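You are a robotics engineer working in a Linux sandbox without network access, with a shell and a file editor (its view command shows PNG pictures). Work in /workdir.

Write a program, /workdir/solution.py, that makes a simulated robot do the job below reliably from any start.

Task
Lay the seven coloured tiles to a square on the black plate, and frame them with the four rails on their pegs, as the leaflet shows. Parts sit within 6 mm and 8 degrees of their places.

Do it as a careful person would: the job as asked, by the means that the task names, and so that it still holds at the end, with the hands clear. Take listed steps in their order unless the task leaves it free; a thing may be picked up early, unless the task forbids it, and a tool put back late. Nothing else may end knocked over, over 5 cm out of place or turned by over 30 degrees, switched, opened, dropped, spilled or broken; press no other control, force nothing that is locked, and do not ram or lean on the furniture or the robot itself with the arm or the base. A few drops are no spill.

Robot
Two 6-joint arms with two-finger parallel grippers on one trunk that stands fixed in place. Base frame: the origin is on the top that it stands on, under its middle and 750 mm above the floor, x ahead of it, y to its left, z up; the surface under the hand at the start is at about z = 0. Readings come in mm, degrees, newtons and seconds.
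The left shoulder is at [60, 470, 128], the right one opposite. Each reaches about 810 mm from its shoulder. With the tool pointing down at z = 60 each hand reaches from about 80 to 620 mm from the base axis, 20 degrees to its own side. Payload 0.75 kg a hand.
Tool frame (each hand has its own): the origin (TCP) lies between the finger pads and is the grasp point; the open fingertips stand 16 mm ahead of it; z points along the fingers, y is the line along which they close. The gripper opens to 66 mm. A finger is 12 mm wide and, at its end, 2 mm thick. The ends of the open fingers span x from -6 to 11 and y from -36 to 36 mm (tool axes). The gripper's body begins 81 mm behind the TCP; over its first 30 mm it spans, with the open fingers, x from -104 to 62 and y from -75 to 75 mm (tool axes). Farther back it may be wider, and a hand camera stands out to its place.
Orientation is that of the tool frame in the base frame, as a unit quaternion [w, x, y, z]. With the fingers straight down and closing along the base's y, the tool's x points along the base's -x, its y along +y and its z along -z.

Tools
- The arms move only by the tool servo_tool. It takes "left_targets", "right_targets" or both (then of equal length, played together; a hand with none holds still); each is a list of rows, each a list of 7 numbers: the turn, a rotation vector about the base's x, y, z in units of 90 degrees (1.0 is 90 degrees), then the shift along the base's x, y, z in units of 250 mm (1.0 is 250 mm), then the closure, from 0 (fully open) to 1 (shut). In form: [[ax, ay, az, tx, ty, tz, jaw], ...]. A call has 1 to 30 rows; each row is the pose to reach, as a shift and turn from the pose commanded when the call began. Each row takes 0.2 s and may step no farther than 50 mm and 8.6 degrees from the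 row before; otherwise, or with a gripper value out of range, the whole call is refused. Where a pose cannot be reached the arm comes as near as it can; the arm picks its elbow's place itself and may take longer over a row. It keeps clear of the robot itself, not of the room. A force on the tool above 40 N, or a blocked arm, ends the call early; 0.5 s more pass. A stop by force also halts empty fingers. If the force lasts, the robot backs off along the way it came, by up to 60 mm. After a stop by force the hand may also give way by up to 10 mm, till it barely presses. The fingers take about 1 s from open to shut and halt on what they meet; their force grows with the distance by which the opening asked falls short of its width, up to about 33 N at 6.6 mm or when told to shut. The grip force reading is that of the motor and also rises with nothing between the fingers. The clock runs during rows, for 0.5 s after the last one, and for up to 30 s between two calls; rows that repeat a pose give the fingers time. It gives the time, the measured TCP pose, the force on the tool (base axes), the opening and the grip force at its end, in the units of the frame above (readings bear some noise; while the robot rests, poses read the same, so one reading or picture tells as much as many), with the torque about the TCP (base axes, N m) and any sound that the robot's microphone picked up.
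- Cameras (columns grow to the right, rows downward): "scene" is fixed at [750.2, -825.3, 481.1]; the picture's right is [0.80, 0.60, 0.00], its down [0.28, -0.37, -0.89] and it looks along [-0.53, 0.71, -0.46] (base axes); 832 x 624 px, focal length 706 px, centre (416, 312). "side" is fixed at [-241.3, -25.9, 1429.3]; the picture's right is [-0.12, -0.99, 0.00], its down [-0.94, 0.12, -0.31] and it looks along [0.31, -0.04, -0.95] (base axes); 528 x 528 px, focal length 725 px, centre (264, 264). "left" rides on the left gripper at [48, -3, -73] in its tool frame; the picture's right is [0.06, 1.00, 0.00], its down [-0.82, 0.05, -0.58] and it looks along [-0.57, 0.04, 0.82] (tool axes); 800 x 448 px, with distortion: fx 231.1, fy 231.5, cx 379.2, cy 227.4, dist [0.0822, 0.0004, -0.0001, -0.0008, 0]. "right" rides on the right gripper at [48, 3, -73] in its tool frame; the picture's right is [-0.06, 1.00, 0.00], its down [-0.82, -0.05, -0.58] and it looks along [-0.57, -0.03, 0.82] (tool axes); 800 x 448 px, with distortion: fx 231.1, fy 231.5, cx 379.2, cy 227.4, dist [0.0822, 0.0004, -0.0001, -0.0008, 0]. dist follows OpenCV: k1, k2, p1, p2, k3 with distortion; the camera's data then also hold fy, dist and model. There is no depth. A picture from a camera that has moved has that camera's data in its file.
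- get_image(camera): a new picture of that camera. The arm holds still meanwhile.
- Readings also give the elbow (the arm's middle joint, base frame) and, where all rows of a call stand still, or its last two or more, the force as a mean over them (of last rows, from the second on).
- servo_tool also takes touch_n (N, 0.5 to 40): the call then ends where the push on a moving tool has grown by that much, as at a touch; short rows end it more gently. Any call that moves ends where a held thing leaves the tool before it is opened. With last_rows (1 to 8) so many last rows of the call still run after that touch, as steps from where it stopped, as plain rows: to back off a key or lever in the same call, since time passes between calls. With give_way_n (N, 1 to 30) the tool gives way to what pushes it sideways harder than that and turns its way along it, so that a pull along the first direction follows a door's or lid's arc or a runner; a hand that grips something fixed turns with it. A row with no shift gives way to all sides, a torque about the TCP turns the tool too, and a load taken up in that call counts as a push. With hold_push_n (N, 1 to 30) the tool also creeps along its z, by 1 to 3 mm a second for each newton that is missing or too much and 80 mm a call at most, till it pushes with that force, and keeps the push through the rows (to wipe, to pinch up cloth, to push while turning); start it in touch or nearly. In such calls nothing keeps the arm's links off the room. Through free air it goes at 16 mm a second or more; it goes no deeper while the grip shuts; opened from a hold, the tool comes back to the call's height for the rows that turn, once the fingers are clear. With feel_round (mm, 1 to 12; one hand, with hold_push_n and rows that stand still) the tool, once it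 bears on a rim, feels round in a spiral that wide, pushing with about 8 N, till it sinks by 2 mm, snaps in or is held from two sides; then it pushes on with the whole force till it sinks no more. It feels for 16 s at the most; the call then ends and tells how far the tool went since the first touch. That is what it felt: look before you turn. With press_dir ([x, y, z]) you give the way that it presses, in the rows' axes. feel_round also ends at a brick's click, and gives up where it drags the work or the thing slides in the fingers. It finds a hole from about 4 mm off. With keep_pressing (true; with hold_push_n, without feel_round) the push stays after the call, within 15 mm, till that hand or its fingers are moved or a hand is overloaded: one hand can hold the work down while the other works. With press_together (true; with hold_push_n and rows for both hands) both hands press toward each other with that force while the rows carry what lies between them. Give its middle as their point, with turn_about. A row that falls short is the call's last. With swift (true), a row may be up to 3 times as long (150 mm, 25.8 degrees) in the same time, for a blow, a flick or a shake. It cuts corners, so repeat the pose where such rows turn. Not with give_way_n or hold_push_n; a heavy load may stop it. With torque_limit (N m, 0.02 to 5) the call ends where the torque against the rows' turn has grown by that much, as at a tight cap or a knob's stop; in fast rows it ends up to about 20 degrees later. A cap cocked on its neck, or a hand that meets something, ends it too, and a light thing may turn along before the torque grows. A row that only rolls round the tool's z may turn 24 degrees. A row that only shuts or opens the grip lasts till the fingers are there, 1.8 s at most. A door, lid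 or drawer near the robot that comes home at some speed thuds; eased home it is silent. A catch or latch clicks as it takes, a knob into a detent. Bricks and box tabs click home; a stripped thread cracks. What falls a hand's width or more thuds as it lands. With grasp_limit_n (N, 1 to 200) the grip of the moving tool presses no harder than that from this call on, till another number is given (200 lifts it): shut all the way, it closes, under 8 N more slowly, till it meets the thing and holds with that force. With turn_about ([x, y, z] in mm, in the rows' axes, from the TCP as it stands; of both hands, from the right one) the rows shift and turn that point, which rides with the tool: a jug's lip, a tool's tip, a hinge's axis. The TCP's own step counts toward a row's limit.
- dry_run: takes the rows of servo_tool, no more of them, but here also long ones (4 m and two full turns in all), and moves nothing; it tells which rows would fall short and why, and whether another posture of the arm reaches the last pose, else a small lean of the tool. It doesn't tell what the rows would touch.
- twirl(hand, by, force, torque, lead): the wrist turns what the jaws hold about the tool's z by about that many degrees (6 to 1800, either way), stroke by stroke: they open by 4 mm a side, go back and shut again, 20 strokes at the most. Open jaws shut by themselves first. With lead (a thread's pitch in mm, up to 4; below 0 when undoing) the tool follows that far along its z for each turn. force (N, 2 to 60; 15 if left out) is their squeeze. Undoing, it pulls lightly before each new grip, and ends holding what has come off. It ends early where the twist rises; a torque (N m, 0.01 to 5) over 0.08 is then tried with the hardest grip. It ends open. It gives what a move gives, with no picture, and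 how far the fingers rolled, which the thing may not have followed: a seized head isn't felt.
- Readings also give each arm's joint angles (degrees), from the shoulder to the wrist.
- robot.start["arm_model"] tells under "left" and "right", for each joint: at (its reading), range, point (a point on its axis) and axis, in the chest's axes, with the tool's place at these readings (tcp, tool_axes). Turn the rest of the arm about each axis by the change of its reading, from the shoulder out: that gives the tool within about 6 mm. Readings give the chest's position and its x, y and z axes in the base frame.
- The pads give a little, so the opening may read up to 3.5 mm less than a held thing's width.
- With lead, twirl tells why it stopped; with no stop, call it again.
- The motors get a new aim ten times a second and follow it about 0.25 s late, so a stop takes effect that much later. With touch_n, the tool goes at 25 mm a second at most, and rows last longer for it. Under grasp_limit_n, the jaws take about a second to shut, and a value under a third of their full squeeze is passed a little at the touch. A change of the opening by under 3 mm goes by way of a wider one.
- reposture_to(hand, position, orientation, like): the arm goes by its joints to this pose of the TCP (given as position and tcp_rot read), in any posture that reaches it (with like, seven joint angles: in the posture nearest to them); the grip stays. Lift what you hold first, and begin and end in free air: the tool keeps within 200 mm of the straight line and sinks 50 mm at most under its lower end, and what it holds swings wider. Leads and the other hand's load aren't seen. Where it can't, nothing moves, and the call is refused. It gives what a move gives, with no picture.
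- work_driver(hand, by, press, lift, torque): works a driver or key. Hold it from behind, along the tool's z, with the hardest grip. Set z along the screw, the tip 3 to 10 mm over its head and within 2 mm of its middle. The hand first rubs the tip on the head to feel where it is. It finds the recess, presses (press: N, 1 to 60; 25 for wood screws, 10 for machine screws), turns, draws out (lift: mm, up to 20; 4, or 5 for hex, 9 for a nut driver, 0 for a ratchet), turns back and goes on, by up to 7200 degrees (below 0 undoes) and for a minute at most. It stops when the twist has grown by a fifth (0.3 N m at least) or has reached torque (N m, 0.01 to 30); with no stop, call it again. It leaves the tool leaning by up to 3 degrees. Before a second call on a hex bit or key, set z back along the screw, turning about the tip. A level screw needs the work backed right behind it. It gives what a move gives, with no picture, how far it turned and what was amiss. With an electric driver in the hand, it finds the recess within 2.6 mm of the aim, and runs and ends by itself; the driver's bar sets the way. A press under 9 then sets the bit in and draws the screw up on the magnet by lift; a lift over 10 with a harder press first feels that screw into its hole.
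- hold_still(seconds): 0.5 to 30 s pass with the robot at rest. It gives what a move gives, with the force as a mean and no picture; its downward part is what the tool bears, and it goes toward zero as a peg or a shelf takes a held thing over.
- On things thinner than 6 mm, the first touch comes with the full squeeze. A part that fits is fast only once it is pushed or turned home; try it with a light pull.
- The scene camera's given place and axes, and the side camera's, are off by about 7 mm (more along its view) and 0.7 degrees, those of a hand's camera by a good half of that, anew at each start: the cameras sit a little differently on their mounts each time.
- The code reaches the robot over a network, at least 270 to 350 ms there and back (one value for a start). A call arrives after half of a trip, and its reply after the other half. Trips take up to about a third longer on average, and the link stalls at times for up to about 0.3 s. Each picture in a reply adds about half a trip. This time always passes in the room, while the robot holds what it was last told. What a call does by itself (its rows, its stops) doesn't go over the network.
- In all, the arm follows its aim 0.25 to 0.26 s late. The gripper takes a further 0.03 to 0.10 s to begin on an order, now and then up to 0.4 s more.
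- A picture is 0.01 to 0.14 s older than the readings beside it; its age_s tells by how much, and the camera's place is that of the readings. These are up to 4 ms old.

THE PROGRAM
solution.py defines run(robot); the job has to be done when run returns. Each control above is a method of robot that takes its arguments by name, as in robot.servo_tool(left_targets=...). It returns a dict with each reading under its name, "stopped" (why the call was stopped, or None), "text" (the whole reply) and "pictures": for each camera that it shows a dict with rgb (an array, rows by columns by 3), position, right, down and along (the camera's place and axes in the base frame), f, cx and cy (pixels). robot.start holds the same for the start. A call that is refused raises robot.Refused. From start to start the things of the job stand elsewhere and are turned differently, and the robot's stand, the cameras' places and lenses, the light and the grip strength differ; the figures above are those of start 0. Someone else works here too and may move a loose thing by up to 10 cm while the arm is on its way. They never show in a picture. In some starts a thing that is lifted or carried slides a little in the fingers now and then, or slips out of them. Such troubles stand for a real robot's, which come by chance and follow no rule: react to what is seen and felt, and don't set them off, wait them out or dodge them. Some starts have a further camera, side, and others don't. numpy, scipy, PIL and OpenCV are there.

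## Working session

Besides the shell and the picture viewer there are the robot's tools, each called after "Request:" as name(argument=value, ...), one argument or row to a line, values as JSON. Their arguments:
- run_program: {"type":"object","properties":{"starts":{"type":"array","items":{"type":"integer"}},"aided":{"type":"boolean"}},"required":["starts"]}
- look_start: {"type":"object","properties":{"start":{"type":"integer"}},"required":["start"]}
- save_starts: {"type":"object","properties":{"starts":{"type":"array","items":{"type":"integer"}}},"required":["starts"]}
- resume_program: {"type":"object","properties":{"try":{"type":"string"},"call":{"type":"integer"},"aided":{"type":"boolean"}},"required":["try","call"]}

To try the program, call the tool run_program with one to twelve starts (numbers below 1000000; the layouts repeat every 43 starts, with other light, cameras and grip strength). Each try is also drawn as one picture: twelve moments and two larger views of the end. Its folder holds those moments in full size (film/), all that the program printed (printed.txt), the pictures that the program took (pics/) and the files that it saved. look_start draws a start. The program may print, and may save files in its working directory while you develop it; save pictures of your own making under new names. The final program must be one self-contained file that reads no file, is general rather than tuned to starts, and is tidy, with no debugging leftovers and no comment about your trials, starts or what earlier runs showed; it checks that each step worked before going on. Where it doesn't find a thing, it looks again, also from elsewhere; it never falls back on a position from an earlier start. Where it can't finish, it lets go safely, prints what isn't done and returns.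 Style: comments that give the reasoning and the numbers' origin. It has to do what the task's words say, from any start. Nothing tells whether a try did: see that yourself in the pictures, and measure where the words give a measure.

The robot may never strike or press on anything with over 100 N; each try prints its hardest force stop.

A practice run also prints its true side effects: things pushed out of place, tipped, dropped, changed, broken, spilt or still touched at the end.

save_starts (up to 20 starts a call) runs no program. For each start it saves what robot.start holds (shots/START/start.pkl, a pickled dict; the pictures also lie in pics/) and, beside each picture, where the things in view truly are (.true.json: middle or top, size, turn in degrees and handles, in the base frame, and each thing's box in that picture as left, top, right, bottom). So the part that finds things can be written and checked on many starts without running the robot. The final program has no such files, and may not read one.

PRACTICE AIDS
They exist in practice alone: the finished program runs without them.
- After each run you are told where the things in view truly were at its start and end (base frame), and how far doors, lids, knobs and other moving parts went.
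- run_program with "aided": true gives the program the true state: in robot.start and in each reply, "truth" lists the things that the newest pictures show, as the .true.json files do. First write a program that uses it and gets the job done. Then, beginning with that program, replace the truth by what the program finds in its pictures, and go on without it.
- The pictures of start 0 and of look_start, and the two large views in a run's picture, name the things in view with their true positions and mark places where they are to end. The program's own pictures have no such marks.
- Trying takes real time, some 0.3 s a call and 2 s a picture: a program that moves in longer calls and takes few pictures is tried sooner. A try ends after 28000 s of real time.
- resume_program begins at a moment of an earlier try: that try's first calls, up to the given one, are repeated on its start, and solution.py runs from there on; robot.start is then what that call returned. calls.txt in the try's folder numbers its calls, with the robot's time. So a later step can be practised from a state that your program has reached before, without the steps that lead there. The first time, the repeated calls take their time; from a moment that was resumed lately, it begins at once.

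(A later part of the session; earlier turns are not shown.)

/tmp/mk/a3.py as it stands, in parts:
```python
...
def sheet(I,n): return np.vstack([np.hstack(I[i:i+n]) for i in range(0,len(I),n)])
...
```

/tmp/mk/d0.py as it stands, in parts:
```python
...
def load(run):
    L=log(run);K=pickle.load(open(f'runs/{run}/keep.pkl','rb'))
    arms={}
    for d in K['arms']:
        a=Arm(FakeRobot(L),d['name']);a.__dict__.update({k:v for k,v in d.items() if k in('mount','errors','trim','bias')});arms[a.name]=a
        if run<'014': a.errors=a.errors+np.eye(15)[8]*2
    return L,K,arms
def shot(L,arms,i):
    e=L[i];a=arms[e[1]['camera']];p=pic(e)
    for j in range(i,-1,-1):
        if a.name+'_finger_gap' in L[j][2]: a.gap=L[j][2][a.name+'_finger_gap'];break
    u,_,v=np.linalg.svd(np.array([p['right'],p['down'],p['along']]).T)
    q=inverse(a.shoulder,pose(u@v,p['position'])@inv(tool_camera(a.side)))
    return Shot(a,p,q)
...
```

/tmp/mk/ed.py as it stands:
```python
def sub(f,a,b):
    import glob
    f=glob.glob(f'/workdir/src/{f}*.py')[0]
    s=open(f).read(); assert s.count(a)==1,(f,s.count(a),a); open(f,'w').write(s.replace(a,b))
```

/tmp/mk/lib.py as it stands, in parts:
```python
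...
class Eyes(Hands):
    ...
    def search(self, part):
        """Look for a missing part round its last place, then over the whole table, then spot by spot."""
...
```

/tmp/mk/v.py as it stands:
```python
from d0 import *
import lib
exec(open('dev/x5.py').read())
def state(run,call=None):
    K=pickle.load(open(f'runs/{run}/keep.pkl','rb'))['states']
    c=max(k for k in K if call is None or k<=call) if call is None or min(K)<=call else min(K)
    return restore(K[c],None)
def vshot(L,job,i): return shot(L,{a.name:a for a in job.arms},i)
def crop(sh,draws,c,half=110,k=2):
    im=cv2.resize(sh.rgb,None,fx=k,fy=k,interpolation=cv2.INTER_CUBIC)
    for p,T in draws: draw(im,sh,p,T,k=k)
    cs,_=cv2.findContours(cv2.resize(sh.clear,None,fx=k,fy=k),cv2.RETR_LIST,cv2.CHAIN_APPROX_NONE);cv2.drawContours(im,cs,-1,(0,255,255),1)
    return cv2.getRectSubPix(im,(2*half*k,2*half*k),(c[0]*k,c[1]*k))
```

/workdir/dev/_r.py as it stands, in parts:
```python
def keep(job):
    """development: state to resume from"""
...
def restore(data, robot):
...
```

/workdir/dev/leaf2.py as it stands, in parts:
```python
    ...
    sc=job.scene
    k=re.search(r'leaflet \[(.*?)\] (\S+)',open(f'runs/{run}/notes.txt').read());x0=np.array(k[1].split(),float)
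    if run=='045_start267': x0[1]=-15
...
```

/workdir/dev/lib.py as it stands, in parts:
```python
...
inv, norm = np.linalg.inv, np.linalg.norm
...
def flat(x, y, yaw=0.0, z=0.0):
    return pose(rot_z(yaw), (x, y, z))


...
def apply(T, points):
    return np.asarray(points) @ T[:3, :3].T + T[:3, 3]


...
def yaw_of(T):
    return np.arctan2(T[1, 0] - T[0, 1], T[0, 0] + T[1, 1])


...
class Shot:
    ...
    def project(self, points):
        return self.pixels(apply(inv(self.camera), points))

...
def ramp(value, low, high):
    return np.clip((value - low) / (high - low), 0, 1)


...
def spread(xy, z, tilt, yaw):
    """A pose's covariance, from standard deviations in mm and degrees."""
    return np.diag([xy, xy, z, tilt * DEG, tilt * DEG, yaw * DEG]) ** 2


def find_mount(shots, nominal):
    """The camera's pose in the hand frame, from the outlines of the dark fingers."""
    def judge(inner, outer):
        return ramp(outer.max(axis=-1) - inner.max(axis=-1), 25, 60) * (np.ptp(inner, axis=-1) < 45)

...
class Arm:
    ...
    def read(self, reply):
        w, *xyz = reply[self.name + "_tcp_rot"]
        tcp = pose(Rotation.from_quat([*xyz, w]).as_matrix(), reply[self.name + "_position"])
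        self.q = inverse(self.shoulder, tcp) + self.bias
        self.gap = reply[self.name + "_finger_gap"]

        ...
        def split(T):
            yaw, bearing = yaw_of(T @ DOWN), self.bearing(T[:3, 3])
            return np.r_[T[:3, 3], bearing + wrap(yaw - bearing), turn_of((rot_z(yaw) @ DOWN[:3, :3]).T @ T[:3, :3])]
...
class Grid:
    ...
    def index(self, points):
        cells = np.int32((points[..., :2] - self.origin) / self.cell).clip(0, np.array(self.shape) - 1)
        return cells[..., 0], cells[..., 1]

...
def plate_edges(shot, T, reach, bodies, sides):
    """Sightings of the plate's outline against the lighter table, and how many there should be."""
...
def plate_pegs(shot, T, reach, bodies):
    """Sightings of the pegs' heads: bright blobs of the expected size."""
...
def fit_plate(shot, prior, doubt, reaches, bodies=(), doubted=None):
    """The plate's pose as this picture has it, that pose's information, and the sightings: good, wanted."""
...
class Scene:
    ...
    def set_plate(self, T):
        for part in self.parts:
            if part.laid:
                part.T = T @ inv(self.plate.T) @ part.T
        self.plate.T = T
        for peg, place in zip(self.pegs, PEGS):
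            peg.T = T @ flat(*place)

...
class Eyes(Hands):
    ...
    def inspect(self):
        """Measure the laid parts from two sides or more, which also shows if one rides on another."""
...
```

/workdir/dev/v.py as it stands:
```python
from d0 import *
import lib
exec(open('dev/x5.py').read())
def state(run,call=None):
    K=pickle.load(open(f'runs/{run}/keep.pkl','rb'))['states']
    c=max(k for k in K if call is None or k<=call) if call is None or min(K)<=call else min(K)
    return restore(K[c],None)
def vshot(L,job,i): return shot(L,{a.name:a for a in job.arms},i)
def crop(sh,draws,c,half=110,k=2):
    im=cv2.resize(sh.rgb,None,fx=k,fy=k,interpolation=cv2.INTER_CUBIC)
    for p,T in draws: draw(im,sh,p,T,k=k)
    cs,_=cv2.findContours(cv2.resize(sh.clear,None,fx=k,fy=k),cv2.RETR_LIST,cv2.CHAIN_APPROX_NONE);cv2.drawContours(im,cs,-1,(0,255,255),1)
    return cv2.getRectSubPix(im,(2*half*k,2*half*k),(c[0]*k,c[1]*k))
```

```bash
cd /workdir; cat > dev/edge.py <<'E'
import sys; sys.path.insert(0,'dev')
from v import *
import lib,re,inspect
lib.note=lambda *a:None
old=lib.plate_edges
src=inspect.getsource(old)
a=src.index('    def judge');b=src.index('    M = inv')
new_src=src[:a]+'''    def warmth(rgb):
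        red, _, blue = np.moveaxis(rgb / shot.arm.tint, -1, 0)
        return (red - blue) / (red + blue + 20)

    def judge(inner, outer):
        lighter = ramp((outer - inner) @ (1.0, 0.5, -0.5), 15, 50)
        return ramp(warmth(inner), 0.24, 0.14) * np.maximum(lighter, ramp(warmth(outer) - warmth(inner), 0.1, 0.2)) * (np.ptp(inner, axis=-1) < 50)

'''+src[b:]
exec(new_src,lib.__dict__);new=lib.plate_edges
rng=np.random.default_rng(0)
def pegmiss(sh,T,bodies):
    s=lib.plate_pegs(sh,T,9,bodies)
    if not s: return np.nan
    _,cam,pts,planes,w=s[0];seen=apply(inv(cam)@T,pts)
    return np.sqrt(np.mean(np.sum(planes*seen,axis=1)**2)*2)
for run in sys.argv[1:]:
    run=run.split('/')[-1];L=log(run)
    N=[(int(m[1]),np.array(m[2].split(),float)) for m in re.finditer(r'\[(\d+)\]   plate \[(.*?)\] \[.*?\] \d+ (\d+)',open(f'runs/{run}/notes.txt').read())]
    K=pickle.load(open(f'runs/{run}/keep.pkl','rb'))['states']
    R=[]
    for j in rng.choice(len(N),30,replace=False):
        c,anc=N[j];job=restore(K[max([k for k in K if k<=c] or [min(K)])],None);sc=job.scene
        sh=vshot(L,job,c);prior=flat(*anc,yaw_of(sc.anchor));sc.set_plate(prior);bodies=[p for p in sc.parts if p.laid]
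        row=[c]
        for f in (old,new):
            lib.plate_edges=f;pegs=lib.plate_pegs;lib.plate_pegs=lambda *a:[]
            T,_,good,wanted=lib.fit_plate(sh,prior,spread(4,0.6,0.15,1.5),(12,8,4,2),[])
            lib.plate_pegs=pegs
            row+=[good/max(wanted,1),pegmiss(sh,T,bodies),*T[:2,3]]
        R.append(row+[wanted])
    R=np.array(R);d=norm(R[:,3:5]-R[:,7:9],axis=1)
    print(run,'good',R[:,1].mean().round(3),R[:,5].mean().round(3),'peg',np.nanmean(R[:,2]).round(2),np.nanmean(R[:,6]).round(2),'diffs',[(int(r[0]),round(x,1),'good',round(r[1],2),round(r[5],2),'peg',round(r[2],1),round(r[6],1)) for r,x in zip(R.tolist(),d.tolist()) if x>1.0 or r[5]<r[1]-0.15],flush=True)
E
(python3 dev/edge.py runs/045_* > /tmp/l1.txt 2>&1 &) ; python3 dev/edge.py runs/046_* > /tmp/l2.txt 2>&1; sleep 15; cat /tmp/l1.txt /tmp/l2.txt
```

```text
045_start258 good 0.9 0.88 peg 0.82 0.6 diffs [(408, 0.2, 'good', 1.0, 0.64, 'peg', 0.7, 0.9), (148, 2.2, 'good', 0.9, 1.0, 'peg', 3.0, 0.5), (100, 3.5, 'good', 0.84, 0.8, 'peg', 3.1, 1.0), (83, 2.4, 'good', 0.84, 0.73, 'peg', 3.1, 1.7)]
045_start262 good 0.898 0.893 peg 0.6 0.6 diffs []
Traceback (most recent call last):
  File "/workdir/dev/edge.py", line 29, in <module>
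    for j in rng.choice(len(N),30,replace=False):
             ~~~~~~~~~~^^^^^^^^^^^^^^^^^^^^^^^^^
  File "numpy/random/_generator.pyx", line 920, in numpy.random._generator.Generator.choice
ValueError: Cannot take a larger sample than population when replace is False
046_start306 good 0.908 0.904 peg 0.45 0.45 diffs []
046_start310 good 0.935 0.927 peg 0.3 0.32 diffs [(146, 5.3, 'good', 0.4, 0.39, 'peg', nan, 1.0), (589, 0.0, 'good', 1.0, 0.84, 'peg', 0.1, 0.1)]
046_start311 good 0.862 0.855 peg 0.38 0.46 diffs [(949, 0.2, 'good', 0.74, 0.54, 'peg', nan, nan), (667, 3.1, 'good', 0.65, 0.69, 'peg', 0.7, 2.7)]
046_start312 good 0.936 0.929 peg 0.45 0.45 diffs []
046_start317 good 0.913 0.9 peg 0.43 0.44 diffs []
046_start318 good 0.869 0.897 peg 1.37 0.64 diffs [(528, 3.5, 'good', 0.59, 0.8, 'peg', 3.3, 0.9), (193, 2.1, 'good', 0.45, 0.73, 'peg', nan, nan), (387, 2.6, 'good', 0.69, 0.72, 'peg', 2.8, 1.3), (1018, 0.2, 'good', 0.57, 0.25, 'peg', nan, nan), (480, 2.3, 'good', 0.44, 0.67, 'peg', 2.2, 1.5), (505, 3.5, 'good', 0.74, 0.8, 'peg', 3.0, nan), (200, 3.3, 'good', 0.75, 0.77, 'peg', 3.0, 0.8), (224, 3.4, 'good', 0.74, 0.81, 'peg', 2.9, nan), (220, 3.4, 'good', 0.68, 0.8, 'peg', 3.1, 0.8), (248, 3.6, 'good', 0.81, 0.81, 'peg', 3.4, nan), (400, 3.3, 'good', 0.61, 0.77, 'peg', 3.1, nan)]
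046_start323 good 0.866 0.788 peg 0.55 0.58 diffs [(429, 0.3, 'good', 0.5, 0.05, 'peg', 0.6, 0.6), (522, 0.3, 'good', 0.88, 0.56, 'peg', 0.7, 0.9), (445, 0.0, 'good', 1.0, 0.85, 'peg', 0.4, 0.3), (598, 0.0, 'good', 1.0, 0.82, 'peg', nan, nan), (576, 0.3, 'good', 0.41, 0.25, 'peg', nan, nan), (520, 0.8, 'good', 0.5, 0.0, 'peg', nan, nan), (477, 0.8, 'good', 0.98, 0.61, 'peg', 0.3, 0.8)]
046_start331 good 0.936 0.92 peg 0.57 0.56 diffs [(626, 0.2, 'good', 0.85, 0.63, 'peg', 0.8, 0.7), (252, 0.0, 'good', 0.92, 0.7, 'peg', nan, nan)]
046_start337 good 0.917 0.908 peg 0.53 0.57 diffs []
046_start338 good 0.894 0.878 peg 0.66 0.74 diffs [(716, 2.6, 'good', 0.9, 0.65, 'peg', 0.6, nan), (182, 5.5, 'good', 0.43, 0.38, 'peg', nan, 2.6)]
046_start342 good 0.876 0.875 peg 0.44 0.46 diffs []
046_start343 good 0.841 0.832 peg 0.8 0.71 diffs [(165, 3.2, 'good', 0.43, 0.44, 'peg', 3.4, 0.3), (605, 0.4, 'good', 0.56, 0.33, 'peg', nan, nan), (334, 2.5, 'good', 0.51, 0.5, 'peg', nan, 0.6)]
```

```bash
cd /workdir; sed -i 's|return ramp(warmth(inner), 0.24, 0.14) \* np.maximum(lighter, ramp(warmth(outer) - warmth(inner), 0.1, 0.2)) \* (np.ptp(inner, axis=-1) < 50)|return (0.4 + 0.6 * ramp(warmth(inner), 0.24, 0.14)) * np.maximum(lighter, ramp(warmth(outer) - warmth(inner), 0.12, 0.22) * ramp(warmth(inner), 0.2, 0.1)) * (np.ptp(inner, axis=-1) < 50)|; s|rng.choice(len(N),30,replace=False)|rng.choice(len(N),min(len(N),40),replace=False)|' dev/edge.py; (python3 dev/edge.py runs/045_* > /tmp/l1.txt 2>&1 &) ; python3 dev/edge.py runs/046_* > /tmp/l2.txt 2>&1; sleep 15; cat /tmp/l1.txt /tmp/l2.txt
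```

```text
045_start258 good 0.885 0.882 peg 0.77 0.54 diffs [(81, 2.5, 'good', 0.77, 0.77, 'peg', nan, nan), (93, 3.4, 'good', 0.81, 0.81, 'peg', 2.8, 0.8), (83, 2.5, 'good', 0.84, 0.77, 'peg', 3.1, 1.6), (110, 3.3, 'good', 0.81, 0.77, 'peg', 2.7, 0.6), (142, 3.3, 'good', 0.78, 0.81, 'peg', 2.8, 0.7)]
045_start262 good 0.836 0.836 peg 0.63 0.61 diffs []
045_start267 good 0.949 0.949 peg 0.62 0.45 diffs [(146, 3.3, 'good', 0.43, 0.43, 'peg', 3.2, 0.8), (84, 2.2, 'good', 0.78, 0.77, 'peg', 2.9, nan)]
045_start270 good 0.915 0.914 peg 0.38 0.38 diffs []
045_start272 good 0.818 0.821 peg 0.61 0.46 diffs [(747, 1.0, 'good', 0.45, 0.45, 'peg', nan, nan), (465, 6.1, 'good', 0.37, 0.17, 'peg', 6.7, 1.8)]
045_start273 good 0.908 0.909 peg 0.47 0.49 diffs []
045_start278 good 0.913 0.9 peg 0.43 0.43 diffs [(614, 0.5, 'good', 0.86, 0.57, 'peg', nan, nan), (609, 0.8, 'good', 0.82, 0.6, 'peg', nan, nan), (603, 0.8, 'good', 0.85, 0.59, 'peg', nan, nan)]
045_start285 good 0.843 0.849 peg 0.42 0.42 diffs []
045_start286 good 0.916 0.915 peg 0.6 0.61 diffs []
045_start289 good 0.906 0.89 peg 0.69 0.7 diffs [(541, 0.3, 'good', 1.0, 0.59, 'peg', 0.4, 0.7)]
045_start295 good 0.918 0.912 peg 0.64 0.64 diffs []
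045_start297 good 0.904 0.915 peg 0.59 0.59 diffs [(86, 2.0, 'good', 0.53, 0.76, 'peg', nan, nan)]
046_start306 good 0.93 0.933 peg 0.4 0.4 diffs []
046_start310 good 0.903 0.905 peg 0.33 0.33 diffs []
046_start311 good 0.897 0.899 peg 0.39 0.39 diffs []
046_start312 good 0.868 0.866 peg 0.43 0.43 diffs []
046_start317 good 0.926 0.925 peg 0.5 0.5 diffs []
046_start318 good 0.836 0.86 peg 1.44 0.53 diffs [(207, 3.5, 'good', 0.81, 0.8, 'peg', 3.3, 0.7), (193, 2.0, 'good', 0.45, 0.76, 'peg', nan, nan), (295, 3.1, 'good', 0.65, 0.67, 'peg', 3.4, 0.3), (195, 3.5, 'good', 0.8, 0.8, 'peg', 3.2, 0.9), (457, 3.3, 'good', 0.66, 0.68, 'peg', 4.0, 1.6), (406, 3.4, 'good', 0.67, 0.81, 'peg', 3.1, 0.8), (305, 3.6, 'good', 0.74, 0.76, 'peg', 3.2, nan), (412, 3.2, 'good', 0.65, 0.67, 'peg', 3.2, 0.3), (518, 3.6, 'good', 0.73, 0.77, 'peg', 3.3, nan), (435, 3.5, 'good', 0.68, 0.8, 'peg', 3.3, nan), (1031, 1.0, 'good', 0.66, 0.67, 'peg', 0.6, 0.8), (387, 2.5, 'good', 0.69, 0.75, 'peg', 2.8, 1.3), (447, 3.7, 'good', 0.77, 0.81, 'peg', 3.8, nan), (214, 3.3, 'good', 0.77, 0.79, 'peg', 2.8, nan)]
046_start323 good 0.926 0.926 peg 0.55 0.55 diffs [(82, 1.1, 'good', 0.63, 0.7, 'peg', nan, nan)]
046_start331 good 0.885 0.884 peg 0.48 0.48 diffs []
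046_start337 good 0.951 0.951 peg 0.47 0.47 diffs []
046_start338 good 0.914 0.913 peg 0.61 0.61 diffs []
046_start342 good 0.908 0.914 peg 0.39 0.4 diffs []
046_start343 good 0.904 0.902 peg 0.52 0.52 diffs []
```

```bash
cd /workdir; python3 - <<'E'
import sys; sys.path.insert(0,'dev')
from ed import sub
sub('p4','''    def judge(inner, outer):
        warmer = (outer - inner) @ (1.0, 0.5, -0.5)
        return ramp(warmer, 15, 50) * (np.ptp(inner, axis=-1) < 50)
''','''    def warmth(rgb):
        """About 0 for the plate and 0.33 for the table, in light or shade."""
        red, _, blue = np.moveaxis(rgb / shot.arm.tint, -1, 0)
        return (red - blue) / (red + blue + 20)

    def judge(inner, outer):
        """The plate's shadow has an edge as well, 3 mm farther out; but on that, the hue does not change."""
        grey = ramp(warmth(inner), 0.22, 0.12)
        lighter = ramp((outer - inner) @ (1.0, 0.5, -0.5), 15, 50) * (0.4 + 0.6 * grey)
        return np.maximum(lighter, grey * ramp(warmth(outer) - warmth(inner), 0.12, 0.22)) \\
            * (np.ptp(inner, axis=-1) < 50)
''')
E
./build.sh dev/x5.py; cat > /tmp/d.py <<'E'
import sys; sys.path.insert(0,'dev')
from v import *
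import lib,re
lib.note=lambda *a:None
ims=[]
for run,c in (('045_start278',614),('045_start289',541)):
    L=log(run);job=state(run,c);sc=job.scene
    anc=np.array(re.search(r'\[%d\]   plate \[(.*?)\]'%c,open(f'runs/{run}/notes.txt').read())[1].split(),float)
    sh=vshot(L,job,c);prior=flat(*anc,yaw_of(sc.anchor));sc.set_plate(prior);bodies=[p for p in sc.parts if p.laid]
    T,_,good,wanted=lib.fit_plate(sh,prior,spread(4,0.6,0.15,1.5),(12,8,4,2),bodies);print(good,wanted,T[:2,3]-anc)
    s,_=lib.plate_edges(sh,T,2,bodies,range(4))
    im=cv2.resize(sh.rgb,None,fx=2,fy=2,interpolation=cv2.INTER_CUBIC)
    for _,cam,pts,planes,w in s:
        seen=apply(inv(cam)@T,pts);miss=np.sum(planes*seen,axis=1)*sh.f/seen[:,2]
        for p,m in zip(sh.project(apply(T,pts)),miss): cv2.circle(im,tuple(np.int32((p+.5)*2-.5).tolist()),2,(0,255,0) if abs(m)<1 else (255,0,0),-1)
    ims.append(im[:700,300:1200])
sheet(ims,2,1)
E
python3 /tmp/d.py
```

```text
24 36 [-0.05 -0.  ]
41 43 [ 0.4  -0.17]
```

View /workdir/v/a.png

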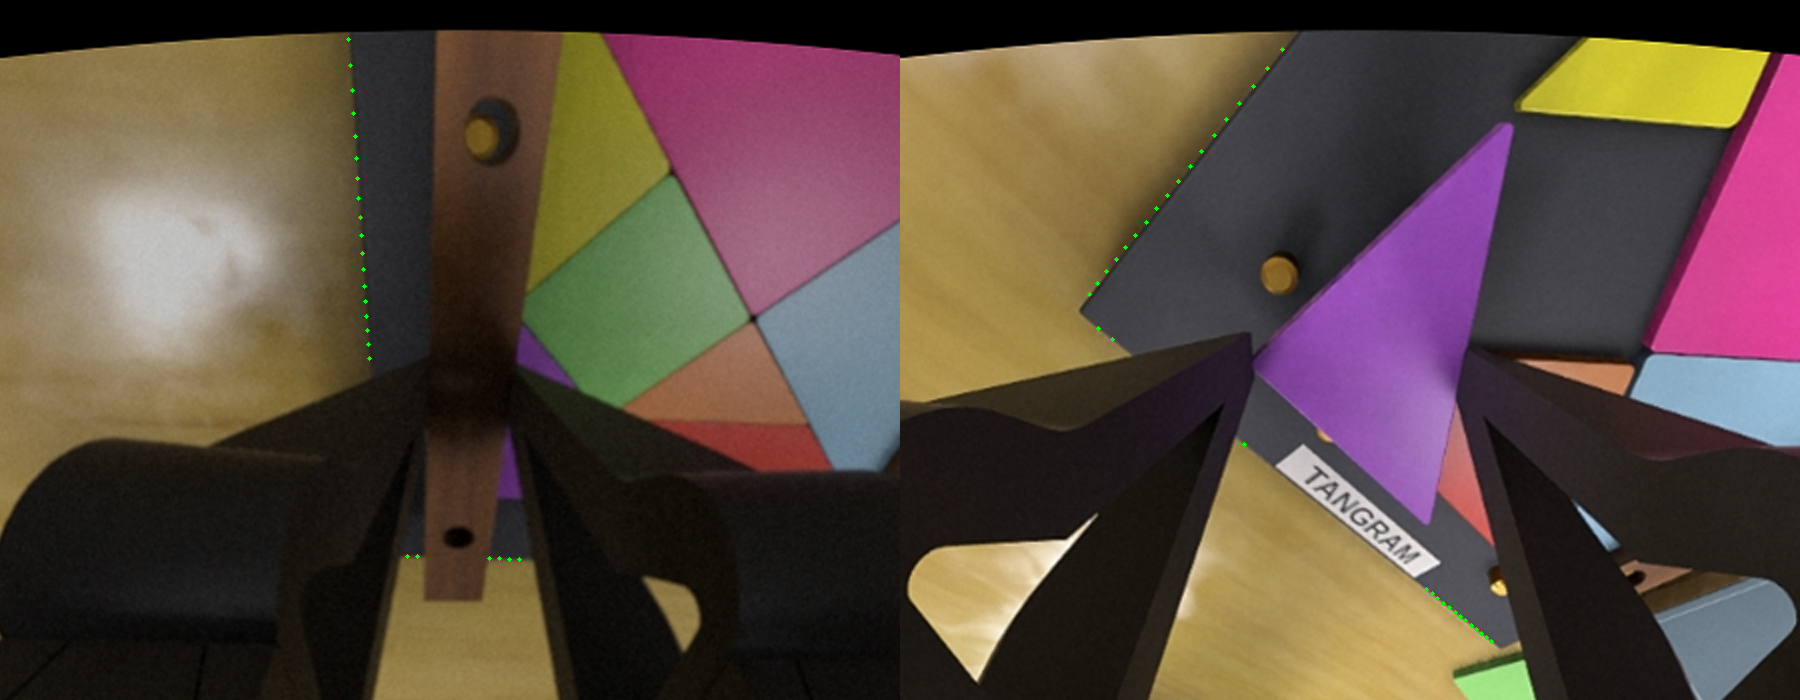

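```bash
cd /workdir; for f in runs/04[156]_start*/notes.txt; do echo -n "${f:5:12} "; awk '/fetch red/{f=1} /fetch purple|relocate purple/{if(f&&n){exit}} f&&/inspected red/{n=1; s=$0; sub(/.*red +\[/,"",s); split(s,a," "); printf "(%.1f,%.1f) ",a[1],a[2]} f&&/nudge/{printf "%s%s ",$3,$4} f&&/TROUBLE/{printf "! "}' $f | cut -c1-200; echo; done | grep -v "^$"; awk '/fetch red/{f=1} f{print} /inspected red/{if(f)exit}' runs/046_start337/notes.txt | grep "staging\| land" | cut -c1-150
```

```text
041_start217 (-3.2,-1.8) 
041_start218 (-3.2,-1.9) 
041_start221 (-2.5,0.3) 
041_start228 
041_start239 (-1.0,-1.1) orange0 (-0.7,-0.7) 
041_start244 (-2.4,-0.1) 
041_start247 (-2.9,1.7) 
041_start248 ! ! ! ! ! ! ! 
041_start249 (-7.8,13.3) red2 (0.5,5.6) orange0 (0.0,5.5) 
041_start250 (-4.5,-1.2) 
041_start253 (-3.5,2.5) 
041_start255 (-4.5,-3.6) 
045_start258 (-1.9,-0.4) 
045_start262 (-1.8,-1.8) 
045_start267 
045_start270 (-4.1,12.3) red0 (1.5,5.7) orange0 (0.4,5.1) 
045_start272 (-2.9,-1.1) 
045_start273 ! (-9.4,14.3) red2 (0.6,4.9) 
045_start278 (-3.3,0.7) 
045_start285 ! ! (-7.3,0.5) red0 (-5.1,-2.0) red1 (-4.3,-2.0) orange0 (-4.4,-2.1) 
045_start286 (-3.9,-1.1) 
045_start289 ! (-8.9,15.4) red2 (0.5,5.5) orange0 (-1.2,4.7) 
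045_start295 (-9.2,13.2) red0 (1.0,7.0) orange0 (-0.0,6.6) red0 (1.8,5.2) ! ! (2.4,5.3) orange0 (0.8,4.6) 
045_start297 (-2.7,-0.3) 
046_start306 (-3.0,1.0) 
046_start310 ! ! (-13.7,-0.6) red0 (-7.2,-5.2) red1 (-4.6,-6.2) 
046_start311 ! (-3.4,0.2) 
046_start312 (-3.7,-0.4) 
046_start317 (-2.9,-0.6) 
046_start318 (-2.8,0.8) 
046_start323 (-4.2,-0.7) 
046_start331 (-3.9,0.3) 
046_start337 (-7.8,14.7) red2 (0.8,5.5) ! ! (1.2,5.5) ! ! (6.1,8.3) pink0 (3.3,8.3) orange0 (0.5,7.5) red0 (1.3,6.2) pink0 (0.1,6.6) red0 (1.2,5.3) orange0 (-1.0,4.3) 
046_start338 (-2.9,0.2) 
046_start342 (-2.8,-0.1) 
046_start343 (-3.6,0.4) 
[423]   land [ 0.16 -0.17  0.72] force [-1.9  8.3 -2. ]
[429]   staging 1.2 [-3.5  13.75] room 2.49 2.49 0.77
[429]   staging 4.5 [0.75 0.  ] room 2.01 5.11 0.41
[429]   staging 7.3 [0.75 0.  ] room 2.01 20.0 0.55
[431]   staging 1.2 [-4.25 14.  ] room 2.37 2.52 0.8
[431]   staging 4.37 [0.25 0.  ] room 1.52 5.28 0.81
[431]   staging 7.17 [0.25 0.  ] room 1.52 20.0 0.95
[433]   land [-0.41  0.67  0.52] room 2.83 3.16 [-8.76 14.83  1.71  0.13] force [-1.7  4.1 -1.4]
```

```bash
cd /workdir; cat > /tmp/e.py <<'E'
import re,glob,numpy as np,collections
D=collections.defaultdict(list)
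for f in sorted(glob.glob('runs/04[0156]_*/notes.txt')):
    S=[];name=None
    for l in open(f):
        m=re.search(r'fetch (\w+)',l)
        if m: name=m[1]
        m=re.search(r'staging (\S+) \[(.*?)\] room (\S+) (\S+) (\S+)',l)
        if m: S.append((float(m[5]),float(m[1]),*map(float,m[2].split()),float(m[3]),float(m[4])))
        if ' land' in l and 'room' in l and S:
            D[name].append((min(S[-3:]),S[-3:]));S=[]
for n,v in D.items():
    a=np.array([x[0] for x in v]);s=np.hypot(a[:,2],a[:,3])
    print(n,len(a),'shift pct',np.percentile(s,[10,50,80,95,100]).round(1),'height',np.percentile(a[:,1],[10,50,90]).round(1),'room',np.percentile(a[:,4],[0,10,50]).round(1))
    for x in [x for x in v if np.hypot(*x[0][2:4])>7][:4]: print('    ',x[1])
E
python3 /tmp/e.py
```

```text
pink 47 shift pct [0.  0.5 1.  1.4 1.8] height [1.2 1.2 1.2] room [7.5 7.8 8.4]
blue 47 shift pct [ 8.8  9.2  9.7 10.  10.7] height [4.4 7.3 8.3] room [1.9 2.2 2.4]
     [(0.97, 1.2, -6.0, 9.0, 1.71, 1.85), (0.76, 4.77, -5.5, 7.75, 2.24, 2.22), (0.8, 7.57, -4.75, 6.75, 2.42, 2.48)]
     [(1.76, 1.2, -6.75, 8.75, 1.26, 1.12), (1.15, 4.65, -6.5, 7.75, 1.79, 1.67), (0.92, 7.45, -6.25, 7.0, 2.15, 2.18)]
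     [(0.81, 1.2, -5.75, 8.5, 1.97, 1.88), (0.69, 3.93, -5.75, 7.75, 2.49, 2.36), (0.74, 6.73, -4.5, 6.5, 2.47, 2.39)]
     [(2.22, 1.2, -7.25, 8.25, 1.01, 0.86), (1.3, 4.92, -7.0, 7.25, 1.55, 1.54), (1.07, 7.72, -6.75, 6.5, 1.9, 2.06)]
yellow 61 shift pct [0.  2.8 2.8 3.2 6.6] height [2.3 5.2 8. ] room [2.4 2.4 2.6]
orange 64 shift pct [0.  0.  1.5 4.7 4.9] height [1.2 3.8 5.9] room [2.4 2.5 3. ]
red 58 shift pct [ 0.2  0.8  1.  14.8 15. ] height [1.3 5.  6.1] room [1.6 1.6 2. ]
     [(0.86, 1.32, -5.0, 14.0, 2.21, 2.2), (0.92, 6.52, 0.25, 0.0, 1.51, 4.98), (1.06, 9.32, 0.25, 0.0, 1.51, 20.0)]
     [(0.84, 1.2, -4.75, 14.0, 2.23, 2.4), (0.88, 5.56, 0.25, 0.0, 1.51, 5.16), (1.02, 8.36, 0.25, 0.0, 1.51, 20.0)]
     [(0.89, 1.2, -4.75, 14.0, 2.1, 2.14), (0.89, 4.78, -1.0, 12.75, 2.4, 5.04), (1.03, 7.58, -1.0, 12.75, 2.4, 20.0)]
     [(0.83, 1.2, -4.5, 14.0, 2.27, 2.31), (0.89, 5.03, -1.0, 12.75, 2.48, 5.04), (1.03, 7.83, -1.0, 12.75, 2.48, 20.0)]
purple 62 shift pct [0.  0.4 0.9 1.1 1.1] height [1.2 4.4 5.6] room [1.5 1.5 2. ]
green 65 shift pct [0.2 0.6 1.4 2.1 2.8] height [4.3 5.  5.6] room [0.4 1.2 1.9]
```

```bash
cd /workdir && ls && wc -l src/* && cat build.sh && grep -n "def staging" -A70 src/pb_job.py
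```

```text
__pycache__
build.sh
dev
pics
resume.sh
runs
sheet.py
shots
solution.py
src
src_045
start0
tab.py
v
   205 src/p1_geometry.py
   179 src/p2_camera.py
   179 src/p3_arm.py
   182 src/p4_plate.py
   159 src/p5_parts.py
   326 src/p6_scene.py
   173 src/p7_reach.py
   308 src/p8_hands.py
   189 src/p9_eyes.py
   237 src/pa_fetch.py
   321 src/pb_job.py
  2458 total
#!/bin/bash
# usage: build.sh [experiment file]  -> dev build; build.sh final -> clean build
cd /workdir
if [ "$1" = final ]; then cat src/p*.py | grep -v -E '^ *(note|keep)\(' > solution.py; else cat src/p*.py $1 dev/rec.py > solution.py; fi
cat src/p*.py > dev/lib.py; printf '\ndef note(*a): print(*[np.round(x,2) if isinstance(x,(float,np.ndarray)) else x for x in a])\n' >> dev/lib.py
python3 -m py_compile solution.py
83:    def staging(self, part, goal):
84-        """The pose nearest to the goal at which there is room to let go of the held tile; both in the plate frame."""
85-        scene, width = self.scene, self.grasp.width
86-        others = scene.low_things(part, scene.plate, scene.board)
87-        goal = scene.plate.T @ goal
88-        shifts = Grid(-14, 14.1, -14, 14.1, 0.25).points
89-        outline = hull(apply(goal, part.corners))
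90-        room = np.min([gap_between(outline, body.footprint, shifts) for body in others], axis=0)
91-        tips = apply(inv(self.grip), at_height(box(-TIP_HALF, TIP_HALF, -width / 2, width / 2), 0))[:, 2].min()
92-        ways = []
93-        # Lower is gentler. Where it is tight, the fingertips stay above the tiles, or above the pegs as well.
94-        for least in (1.5, TILE_HEIGHT + 1.7, PEG_TOP - PLATE_TOP + 1.5):
95-            height = max(1.2, least - tips)
96-            hand = raised(goal, height) @ inv(self.grip)
97-            fingers = finger_room(hand, (width, width + 2 * LETTING_GO), others, shifts)
98-            cost = 0.05 * norm(shifts, axis=-1) + 0.05 * height + 60 * ramp(np.minimum(room, fingers), 2.5, -7.5) ** 2
99-            i = np.unravel_index(cost.argmin(), cost.shape)
100-            ways.append((cost[i], moved(goal, (*shifts[i], height))))
101-            note("  staging", float(height), shifts[i], "room", float(room[i]), float(fingers[i]), float(cost[i]))
102-        return inv(scene.plate.T) @ cheapest(ways)[0][1]
103-
104-    def lay_tile(self, part):
105-        scene = self.scene
106-        # Pink is pushed at a slant, so it starts as far to the left as it has to stay off the rail.
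107-        shift = (-8.0, 11.5) if part.name == "pink" else WAITING[part.name]
108-        arm, end = self.fetch(part, moved(part.home, (*shift, 0)))
109-        others, width = scene.low_things(part, scene.plate, scene.board), self.grasp.width
110-        self.hover(arm, self.hand_for(end))
111-        for attempt in range(6):
112-            arm.land(raised(self.hand_for(self.staging(part, end)), 16), 1.0)
113-            self.look(arm)
114-            T = self.hand_for(self.staging(part, end))
115-            self.rehearse(arm, T, 12)
116-            miss = arm.land(T, 0.0)
117-            self.feel(arm)
118-            part.T = arm.hand @ self.grip
119-            room = min(gap_between(part.footprint, body.footprint) for body in others)
120-            fingers = finger_room(arm.hand, (width, width + 2 * LETTING_GO), others)
121-            note("  land", miss, "room", float(room), float(fingers), self.offset(part), "force", arm.force)
122-            if norm(miss[:2]) < 2.5 and miss[2] < 2 and min(room, fingers) > 0.9 - 0.2 * attempt:
123-                self.release(arm, LETTING_GO)
124-                part.T, part.laid = part.resting(part.T, PLATE_TOP, 0), True
125-                return self.inspect()
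126-        raise Trouble(f"{part} does not come down clear of its neighbours")
127-
128-    def pushes(self, goals, tolerance):
129-        """(part, goal, side) for each push that would bring a tile nearer to its goal, the longest first.
130-
131-        Those from the near side go ahead: else purple wedges red against blue, and red's tip swings out.
132-        Before all, a side that rides on a neighbour is pushed by 3 mm or more, so that it drops off.
133-        """
134-        found = []
135-        for part, shift in goals.items():
136-            place = self.place_of(part)
137-            goal = min(part.alike(moved(part.home, (*shift, 0))), key=lambda T: abs(yaw_of(inv(T) @ place)))
138-            for i, n in enumerate(part.normals[:-2]):
139-                ends = at_height(part.outline[[i, (i + 1) % len(part.outline)]], 0)
140-                out = apply(inv(goal) @ place, 0.85 * ends + 0.15 * ends[::-1]) @ n - part.offsets[i]
141-                if not self.lies_flat(part) and apply(place, ends)[:, 2].min() > PLATE_TOP + 3.5:
142-                    found.append((-100, part, goal @ flat(*n[:2] * min(out.mean() - 3, 0)), i))
143-                elif out.max() > tolerance and out.mean() > 0:
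144-                    aim = goal if shift == SNUG else self.way_point(part, goal, n)
145-                    found.append((2.5 * goal[0, :3] @ n - out.max(), part, aim, i))
146-        return [way[1:] for way in cheapest(found)]
147-
148-    def way_point(self, part, goal, n):
149-        """Where to push the side with the normal n, so that one more push on another side reaches the goal.
150-
151-        Pushes at an obtuse angle partly undo each other: the first goes that much farther, if there is room.
152-        """
153-        error = (inv(goal) @ self.place_of(part))[:2, 3]
```

```bash
cd /workdir && sed -n 1,82p src/pb_job.py && sed -n 153,330p src/pb_job.py && grep -n "def ramp" -A6 src/p1_geometry.py && grep -n "class Grid" -A22 src/p*.py
```

```text
# ------------------------------------------------------------------- the job

SNUG = (1.0, -1.0)      # pushed into the first two rails' corner, the square lies that far (away, left) off centre
# Until the last tile is in, each waits this far from its place, so that the next one
# finds a gap of 2 mm or more on every side. The pegs leave 5.4 mm for that.
WAITING = {"pink": (1.0, 3.2), "blue": SNUG, "yellow": (-0.4, 2.6), "orange": (-1.8, -0.2),
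           "red": (-4.0, 0.2), "purple": (-3.6, 3.6), "green": (-1.2, 1.2)}
LETTING_GO = 1.5        # each finger's way on release; for less, the jaws would first open wider
FAULTS = (Trouble, ValueError, cv2.error)       # a fit to a useless picture may fail in the last two ways


class Job(Fetcher):

    def hand_for(self, T):
        """The hand's pose that has the held part at T of the plate frame."""
        return self.holding(self.scene.plate.T @ T)

    def open_side(self, rail):
        """The way in which the rail gets away from the rails that it would touch in its place."""
        away = np.zeros(3)
        for other in self.scene.rails:
            along, across, _ = apply(inv(rail.home), other.home[:3, 3])
            if other.laid and across < 100:
                away += (1, 0, 0) if along < 0 else (0, -1, 0)
        return (self.scene.plate.T @ rail.home)[:3, :3] @ away

    def lay_rail(self, rail):
        arm, end = self.fetch(rail, rail.home)
        entry = PEG_TOP - PLATE_TOP + 0.5
        # A rail clears its neighbours by half a millimetre and meets them before it meets the pegs.
        # So it comes in at a slant; once it is beside them, they only guide it.
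        slant = 0.45 * self.open_side(rail)
        self.hover(arm, self.hand_for(end))
        # The pegs' bevels catch an error of a millimetre. Feeling round would drag the loose plate
        # along, so a miss is tried anew: as measured at first, then a little to each side.
        stuck = 0
        for shift in np.vstack([np.zeros((3, 2)), ring(0.9, 4), ring(1.5, 5)]):
            if stuck > 2:
                raise Trouble("a rail stops halfway down its pegs")
            arm.land(self.hand_for(raised(end, entry + 13)), 1.0, slant)
            self.look(arm)
            seat = self.hand_for(moved(end, (*shift, 0)))
            self.rehearse(arm, raised(seat, entry), 8, slant)
            miss = arm.land(raised(seat, entry), 0.0, slant)
            note("  entry", shift, miss, arm.force)
            if norm(miss[:2]) > 1.4 or miss[2] > 2.8:
                continue
            # Only a rail that has begun to sink is pressed further: on a peg's head it would swing in the fingers.
            for height, reached in ((3.0, 6.0), (-2.0, 2.5)):
                arm.go(raised(seat, height), step=2.0, trust=0.0)
                note("  seat", height, arm.hand[:3, 3] - seat[:3, 3], arm.force)
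                if arm.hand[2, 3] - seat[2, 3] > reached:
                    stuck += height < 0
                    break
            else:
                self.look(arm)
                note("  seated", self.offset(rail), tilt_of(inv(self.scene.plate.T) @ rail.T) / DEG)
                if self.in_place(rail):
                    self.release(arm, 4)
                    rail.T, rail.laid = self.scene.plate.T @ end, True
                    return
        raise Trouble("a rail does not go onto its pegs")

    def mounted(self, home):
        return any(rail.laid and np.allclose(rail.home, home) for rail in self.scene.rails)

    def mount_rail(self, home):
        """Lay the handiest loose rail at this place."""
        loose = [rail for rail in self.scene.rails if not rail.laid]
        for rail in loose:
            rail.home = home

        def effort(rail):
            direct = self.direct_ways(rail, self.ways_to_take(rail), home)
            return min([self.effort(rail) + 8] + [way[0] for way in direct]) + 20 * len(self.scene.lying_on(rail))

        self.lay_rail(min(loose, key=effort))
        self.inspect()
        keep(self)

        error = (inv(goal) @ self.place_of(part))[:2, 3]
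        others = self.scene.low_things(part, self.scene.plate, self.scene.board)
        for m in part.normals[:-2]:
            if -0.9 < m @ n < -0.1:
                first, second = np.linalg.solve(np.c_[n, m][:2], error)
                T = goal @ flat(*second * m[:2])
                there = hull(apply(self.scene.plate.T @ T, part.corners))
                if 0 < first < 24 and second > 0 and min(gap_between(there, body.footprint) for body in others) > 1:
                    return T
        return goal

    def nudge(self, part, goal, i, beyond):
        """Push side i of the tile to where it belongs, and that much beyond. False if no finger fits in."""
        scene = self.scene
        error = inv(goal) @ self.place_of(part)
        n, height = part.normals[i], 2.6
        along = np.cross((0, 0, 1), n)
        ends = at_height(part.outline[[i, (i + 1) % len(part.outline)]], 0) @ along
        direction = -goal[:3, :3] @ n
        # A push through the middle squares the tile up. If it is too short for that, the end that stands out
        # is pushed: the farther off the middle, the more the tile turns (its radius of gyration is about 18 mm).
        askew = yaw_of(error)
        best = -np.sign(askew) * min(18 ** 2 * abs(askew) / max(error[:3, 3] @ n, 0.3), 30)
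        others = scene.low_things(part, scene.plate, scene.board)
        ways = []
        for slide, flip in product(np.arange(-36, 37, 1.5), (0, np.pi)):
            if ends[0] + 7 < slide < ends[1] - 7:
                point = n * part.offsets[i] + slide * along
                x, y = np.array([along, n]) @ apply(error, point) - (slide, part.offsets[i])
                out = y + x * np.tan(askew) + max(TIP_HALF * abs(np.tan(askew)) - 0.5, 0)
                back = out + 3.0 + finger_thickness(TILE_HEIGHT - height)
                lift = 0 if self.lies_flat(part) else max(apply(error, point)[2], 0)     # it may ride on a neighbour
                tip = goal @ hand_pose(point + back * n + (0, 0, height + lift), np.arctan2(along[1], along[0]) + flip)
                gap, front, T = 2 * (out + 3.0 + beyond), int(np.sign(tip[:3, 1] @ direction)), scene.plate.T @ tip
                # The pushing finger may meet other tiles at the very end of its way, and move them too.
                room = min(finger_room(T, (0, gap + 2), others, sides=(-front,)),
                           finger_room(T, (0, gap - 2 * beyond - 3), others, sides=(front,)))
                cost = abs(slide - best) / 4 + ramp(room, 3, 1)
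                ways += [(cost + self.planner.cost(arm, T) + (arm is not self.active)
                          + abs(yaw_of(inv(T) @ arm.hand)) / 4, arm, tip, lift) for arm in self.arms if room > 1.2]
        if not cheapest(ways):
            return False

        def stroke(hand):
            T = inv(goal) @ hand
            return 2 * (T[:3, 3] @ n - part.offsets[i] - finger_thickness(TILE_HEIGHT + lift - T[2, 3]) + beyond)

        _, arm, tip, lift = cheapest(ways)[0]
        note("nudge", part.name, i, arm.name, float(cheapest(ways)[0][0]), float(beyond), "at", float((inv(goal) @ tip)[:3, 3] @ along), "from", self.offset(part))
        self.push(arm, tip, stroke)
        part.T = moved(part.T, scene.plate.T[:3, :3] @ direction * max(error[:3, 3] @ n, 0))
        return True

    def tidy(self, goals, tolerance, rounds):
        """Slide laid tiles to their goals. Where they end against the rails, they are pushed firmly."""
        done = []
        for _ in range(rounds):
            for part, goal, i in self.pushes(goals, tolerance):
                firm, again = goals[part] == SNUG and self.lies_flat(part), done.count((part, i))
                if again < 2 and self.nudge(part, goal, i, 1.2 * firm + 0.6 * again):
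                    done.append((part, i))
                    self.inspect()
                    break
            else:
                break
        for part, shift in goals.items():
            x, y, _, yaw = self.offset(part)
            if not self.lies_flat(part) or norm(np.subtract((x, y), shift)) > 7 or abs(yaw) > 10:
                part.laid = False
                raise Trouble(f"{part} cannot be slid into its place")

    def overhang(self, home):
        """How far the tiles reach into a rail's place."""
        return RAIL_HALF[1] - min(apply(inv(home) @ self.place_of(part), part.corners)[:, 1].min()
                                  for part in self.scene.tiles.values())

    def build(self):
        """The leaflet's steps in order; what is done already is passed over."""
        scene, goals = self.scene, {}
        self.find_all()
        self.inspect()
        self.clear_laid()
        for home in RAIL_HOMES[:2]:
            if not self.mounted(home):
                self.mount_rail(home)
        for name, part in scene.tiles.items():
            if not part.laid:
                self.tidy(goals, 1.3, 6)
                keep(self)
                self.lay_tile(part)
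                keep(self)
            goals[part] = WAITING[name]
            if name == "blue":
                goals[scene.tiles["pink"]] = SNUG
        for home in RAIL_HOMES[2:]:
            if not self.mounted(home):
                wide = any(self.overhang(place) > -0.4 for place in RAIL_HOMES if not self.mounted(place))
                self.tidy(dict.fromkeys(goals, SNUG), 0.8 if wide else 4, 12)
                note("overhang", [round(float(self.overhang(h)), 2) for h in RAIL_HOMES])
                keep(self)
                if self.overhang(home) > 0.6:       # the play of the rail's holes
                    raise Trouble("the tiles do not close up enough for the last rails")
                self.mount_rail(home)

    def not_done(self):
        """The parts that are not within the task's 6 mm and 8 degrees."""
        parts = self.scene.parts
        # Seven flat tiles have only 1.2 mm of play in the closed frame, whose shade blurs their outer edges.
        if all(part.laid and self.lies_flat(part) for part in parts):
            return []
        return [part for part in parts
                if not (part.laid and norm(self.offset(part)[:3]) < 6 and abs(self.offset(part)[3]) < 8)]

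    def recover(self):
        """Get the hand up and empty after a step that went wrong; its grasp is less liked from now on."""
        arm = self.active
        if self.grasp:
            self.grasp.cost += 1.5
        if arm:
            arm.rise(max(TRAVEL_HEIGHT - arm.hand[2, 3], 12))
            if self.held:
                self.look(arm)
                self.set_down(arm, self.free_place(arm, self.held, inv(self.grip)))
            arm.set_gap(OPEN)
        self.grasp = None

    def let_go(self):
        """The last resort: lower what is held until it touches, and leave it there."""
        arm = self.active
        if self.held:
            arm.go(raised(arm.hand, -arm.hand[2, 3]), step=10, touch_n=10)
            self.release(arm, 5)

    def work(self, refused):
        """Go on after each trouble from where things then stand, until one and the same keeps coming back."""
        troubles, most = [], 0
        while len(troubles) < 20 and max(map(troubles.count, troubles), default=0) < 6:
            try:
                if troubles:
                    self.recover()
                if self.scene.anchor is None:
                    self.get_to_know()
                self.build()
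                break
            except (*FAULTS, refused) as trouble:
                print(f"Looking again, since {trouble}.")
                note("TROUBLE", trouble, "" if isinstance(trouble, Trouble) else __import__("traceback").format_exc())
                laid = sum(part.laid for part in self.scene.parts)
                if laid > most:         # the earlier ones have been overcome
                    troubles, most = [], laid
                troubles.append(str(trouble))

    def get_clear(self, refused):
        """End with empty hands, out of the way."""
        for step in (self.recover, self.let_go, self.park):
            try:
                step()
            except (*FAULTS, refused) as trouble:
                print(f"While getting clear: {trouble}.")


def run(robot):
    job = Job(robot)
    try:
        job.work(robot.Refused)
    finally:
        job.get_clear(robot.Refused)
    missing = job.not_done()
    print("Not in place: " + ", ".join(map(str, missing)) + "." if missing else "The square is laid and framed.")
```

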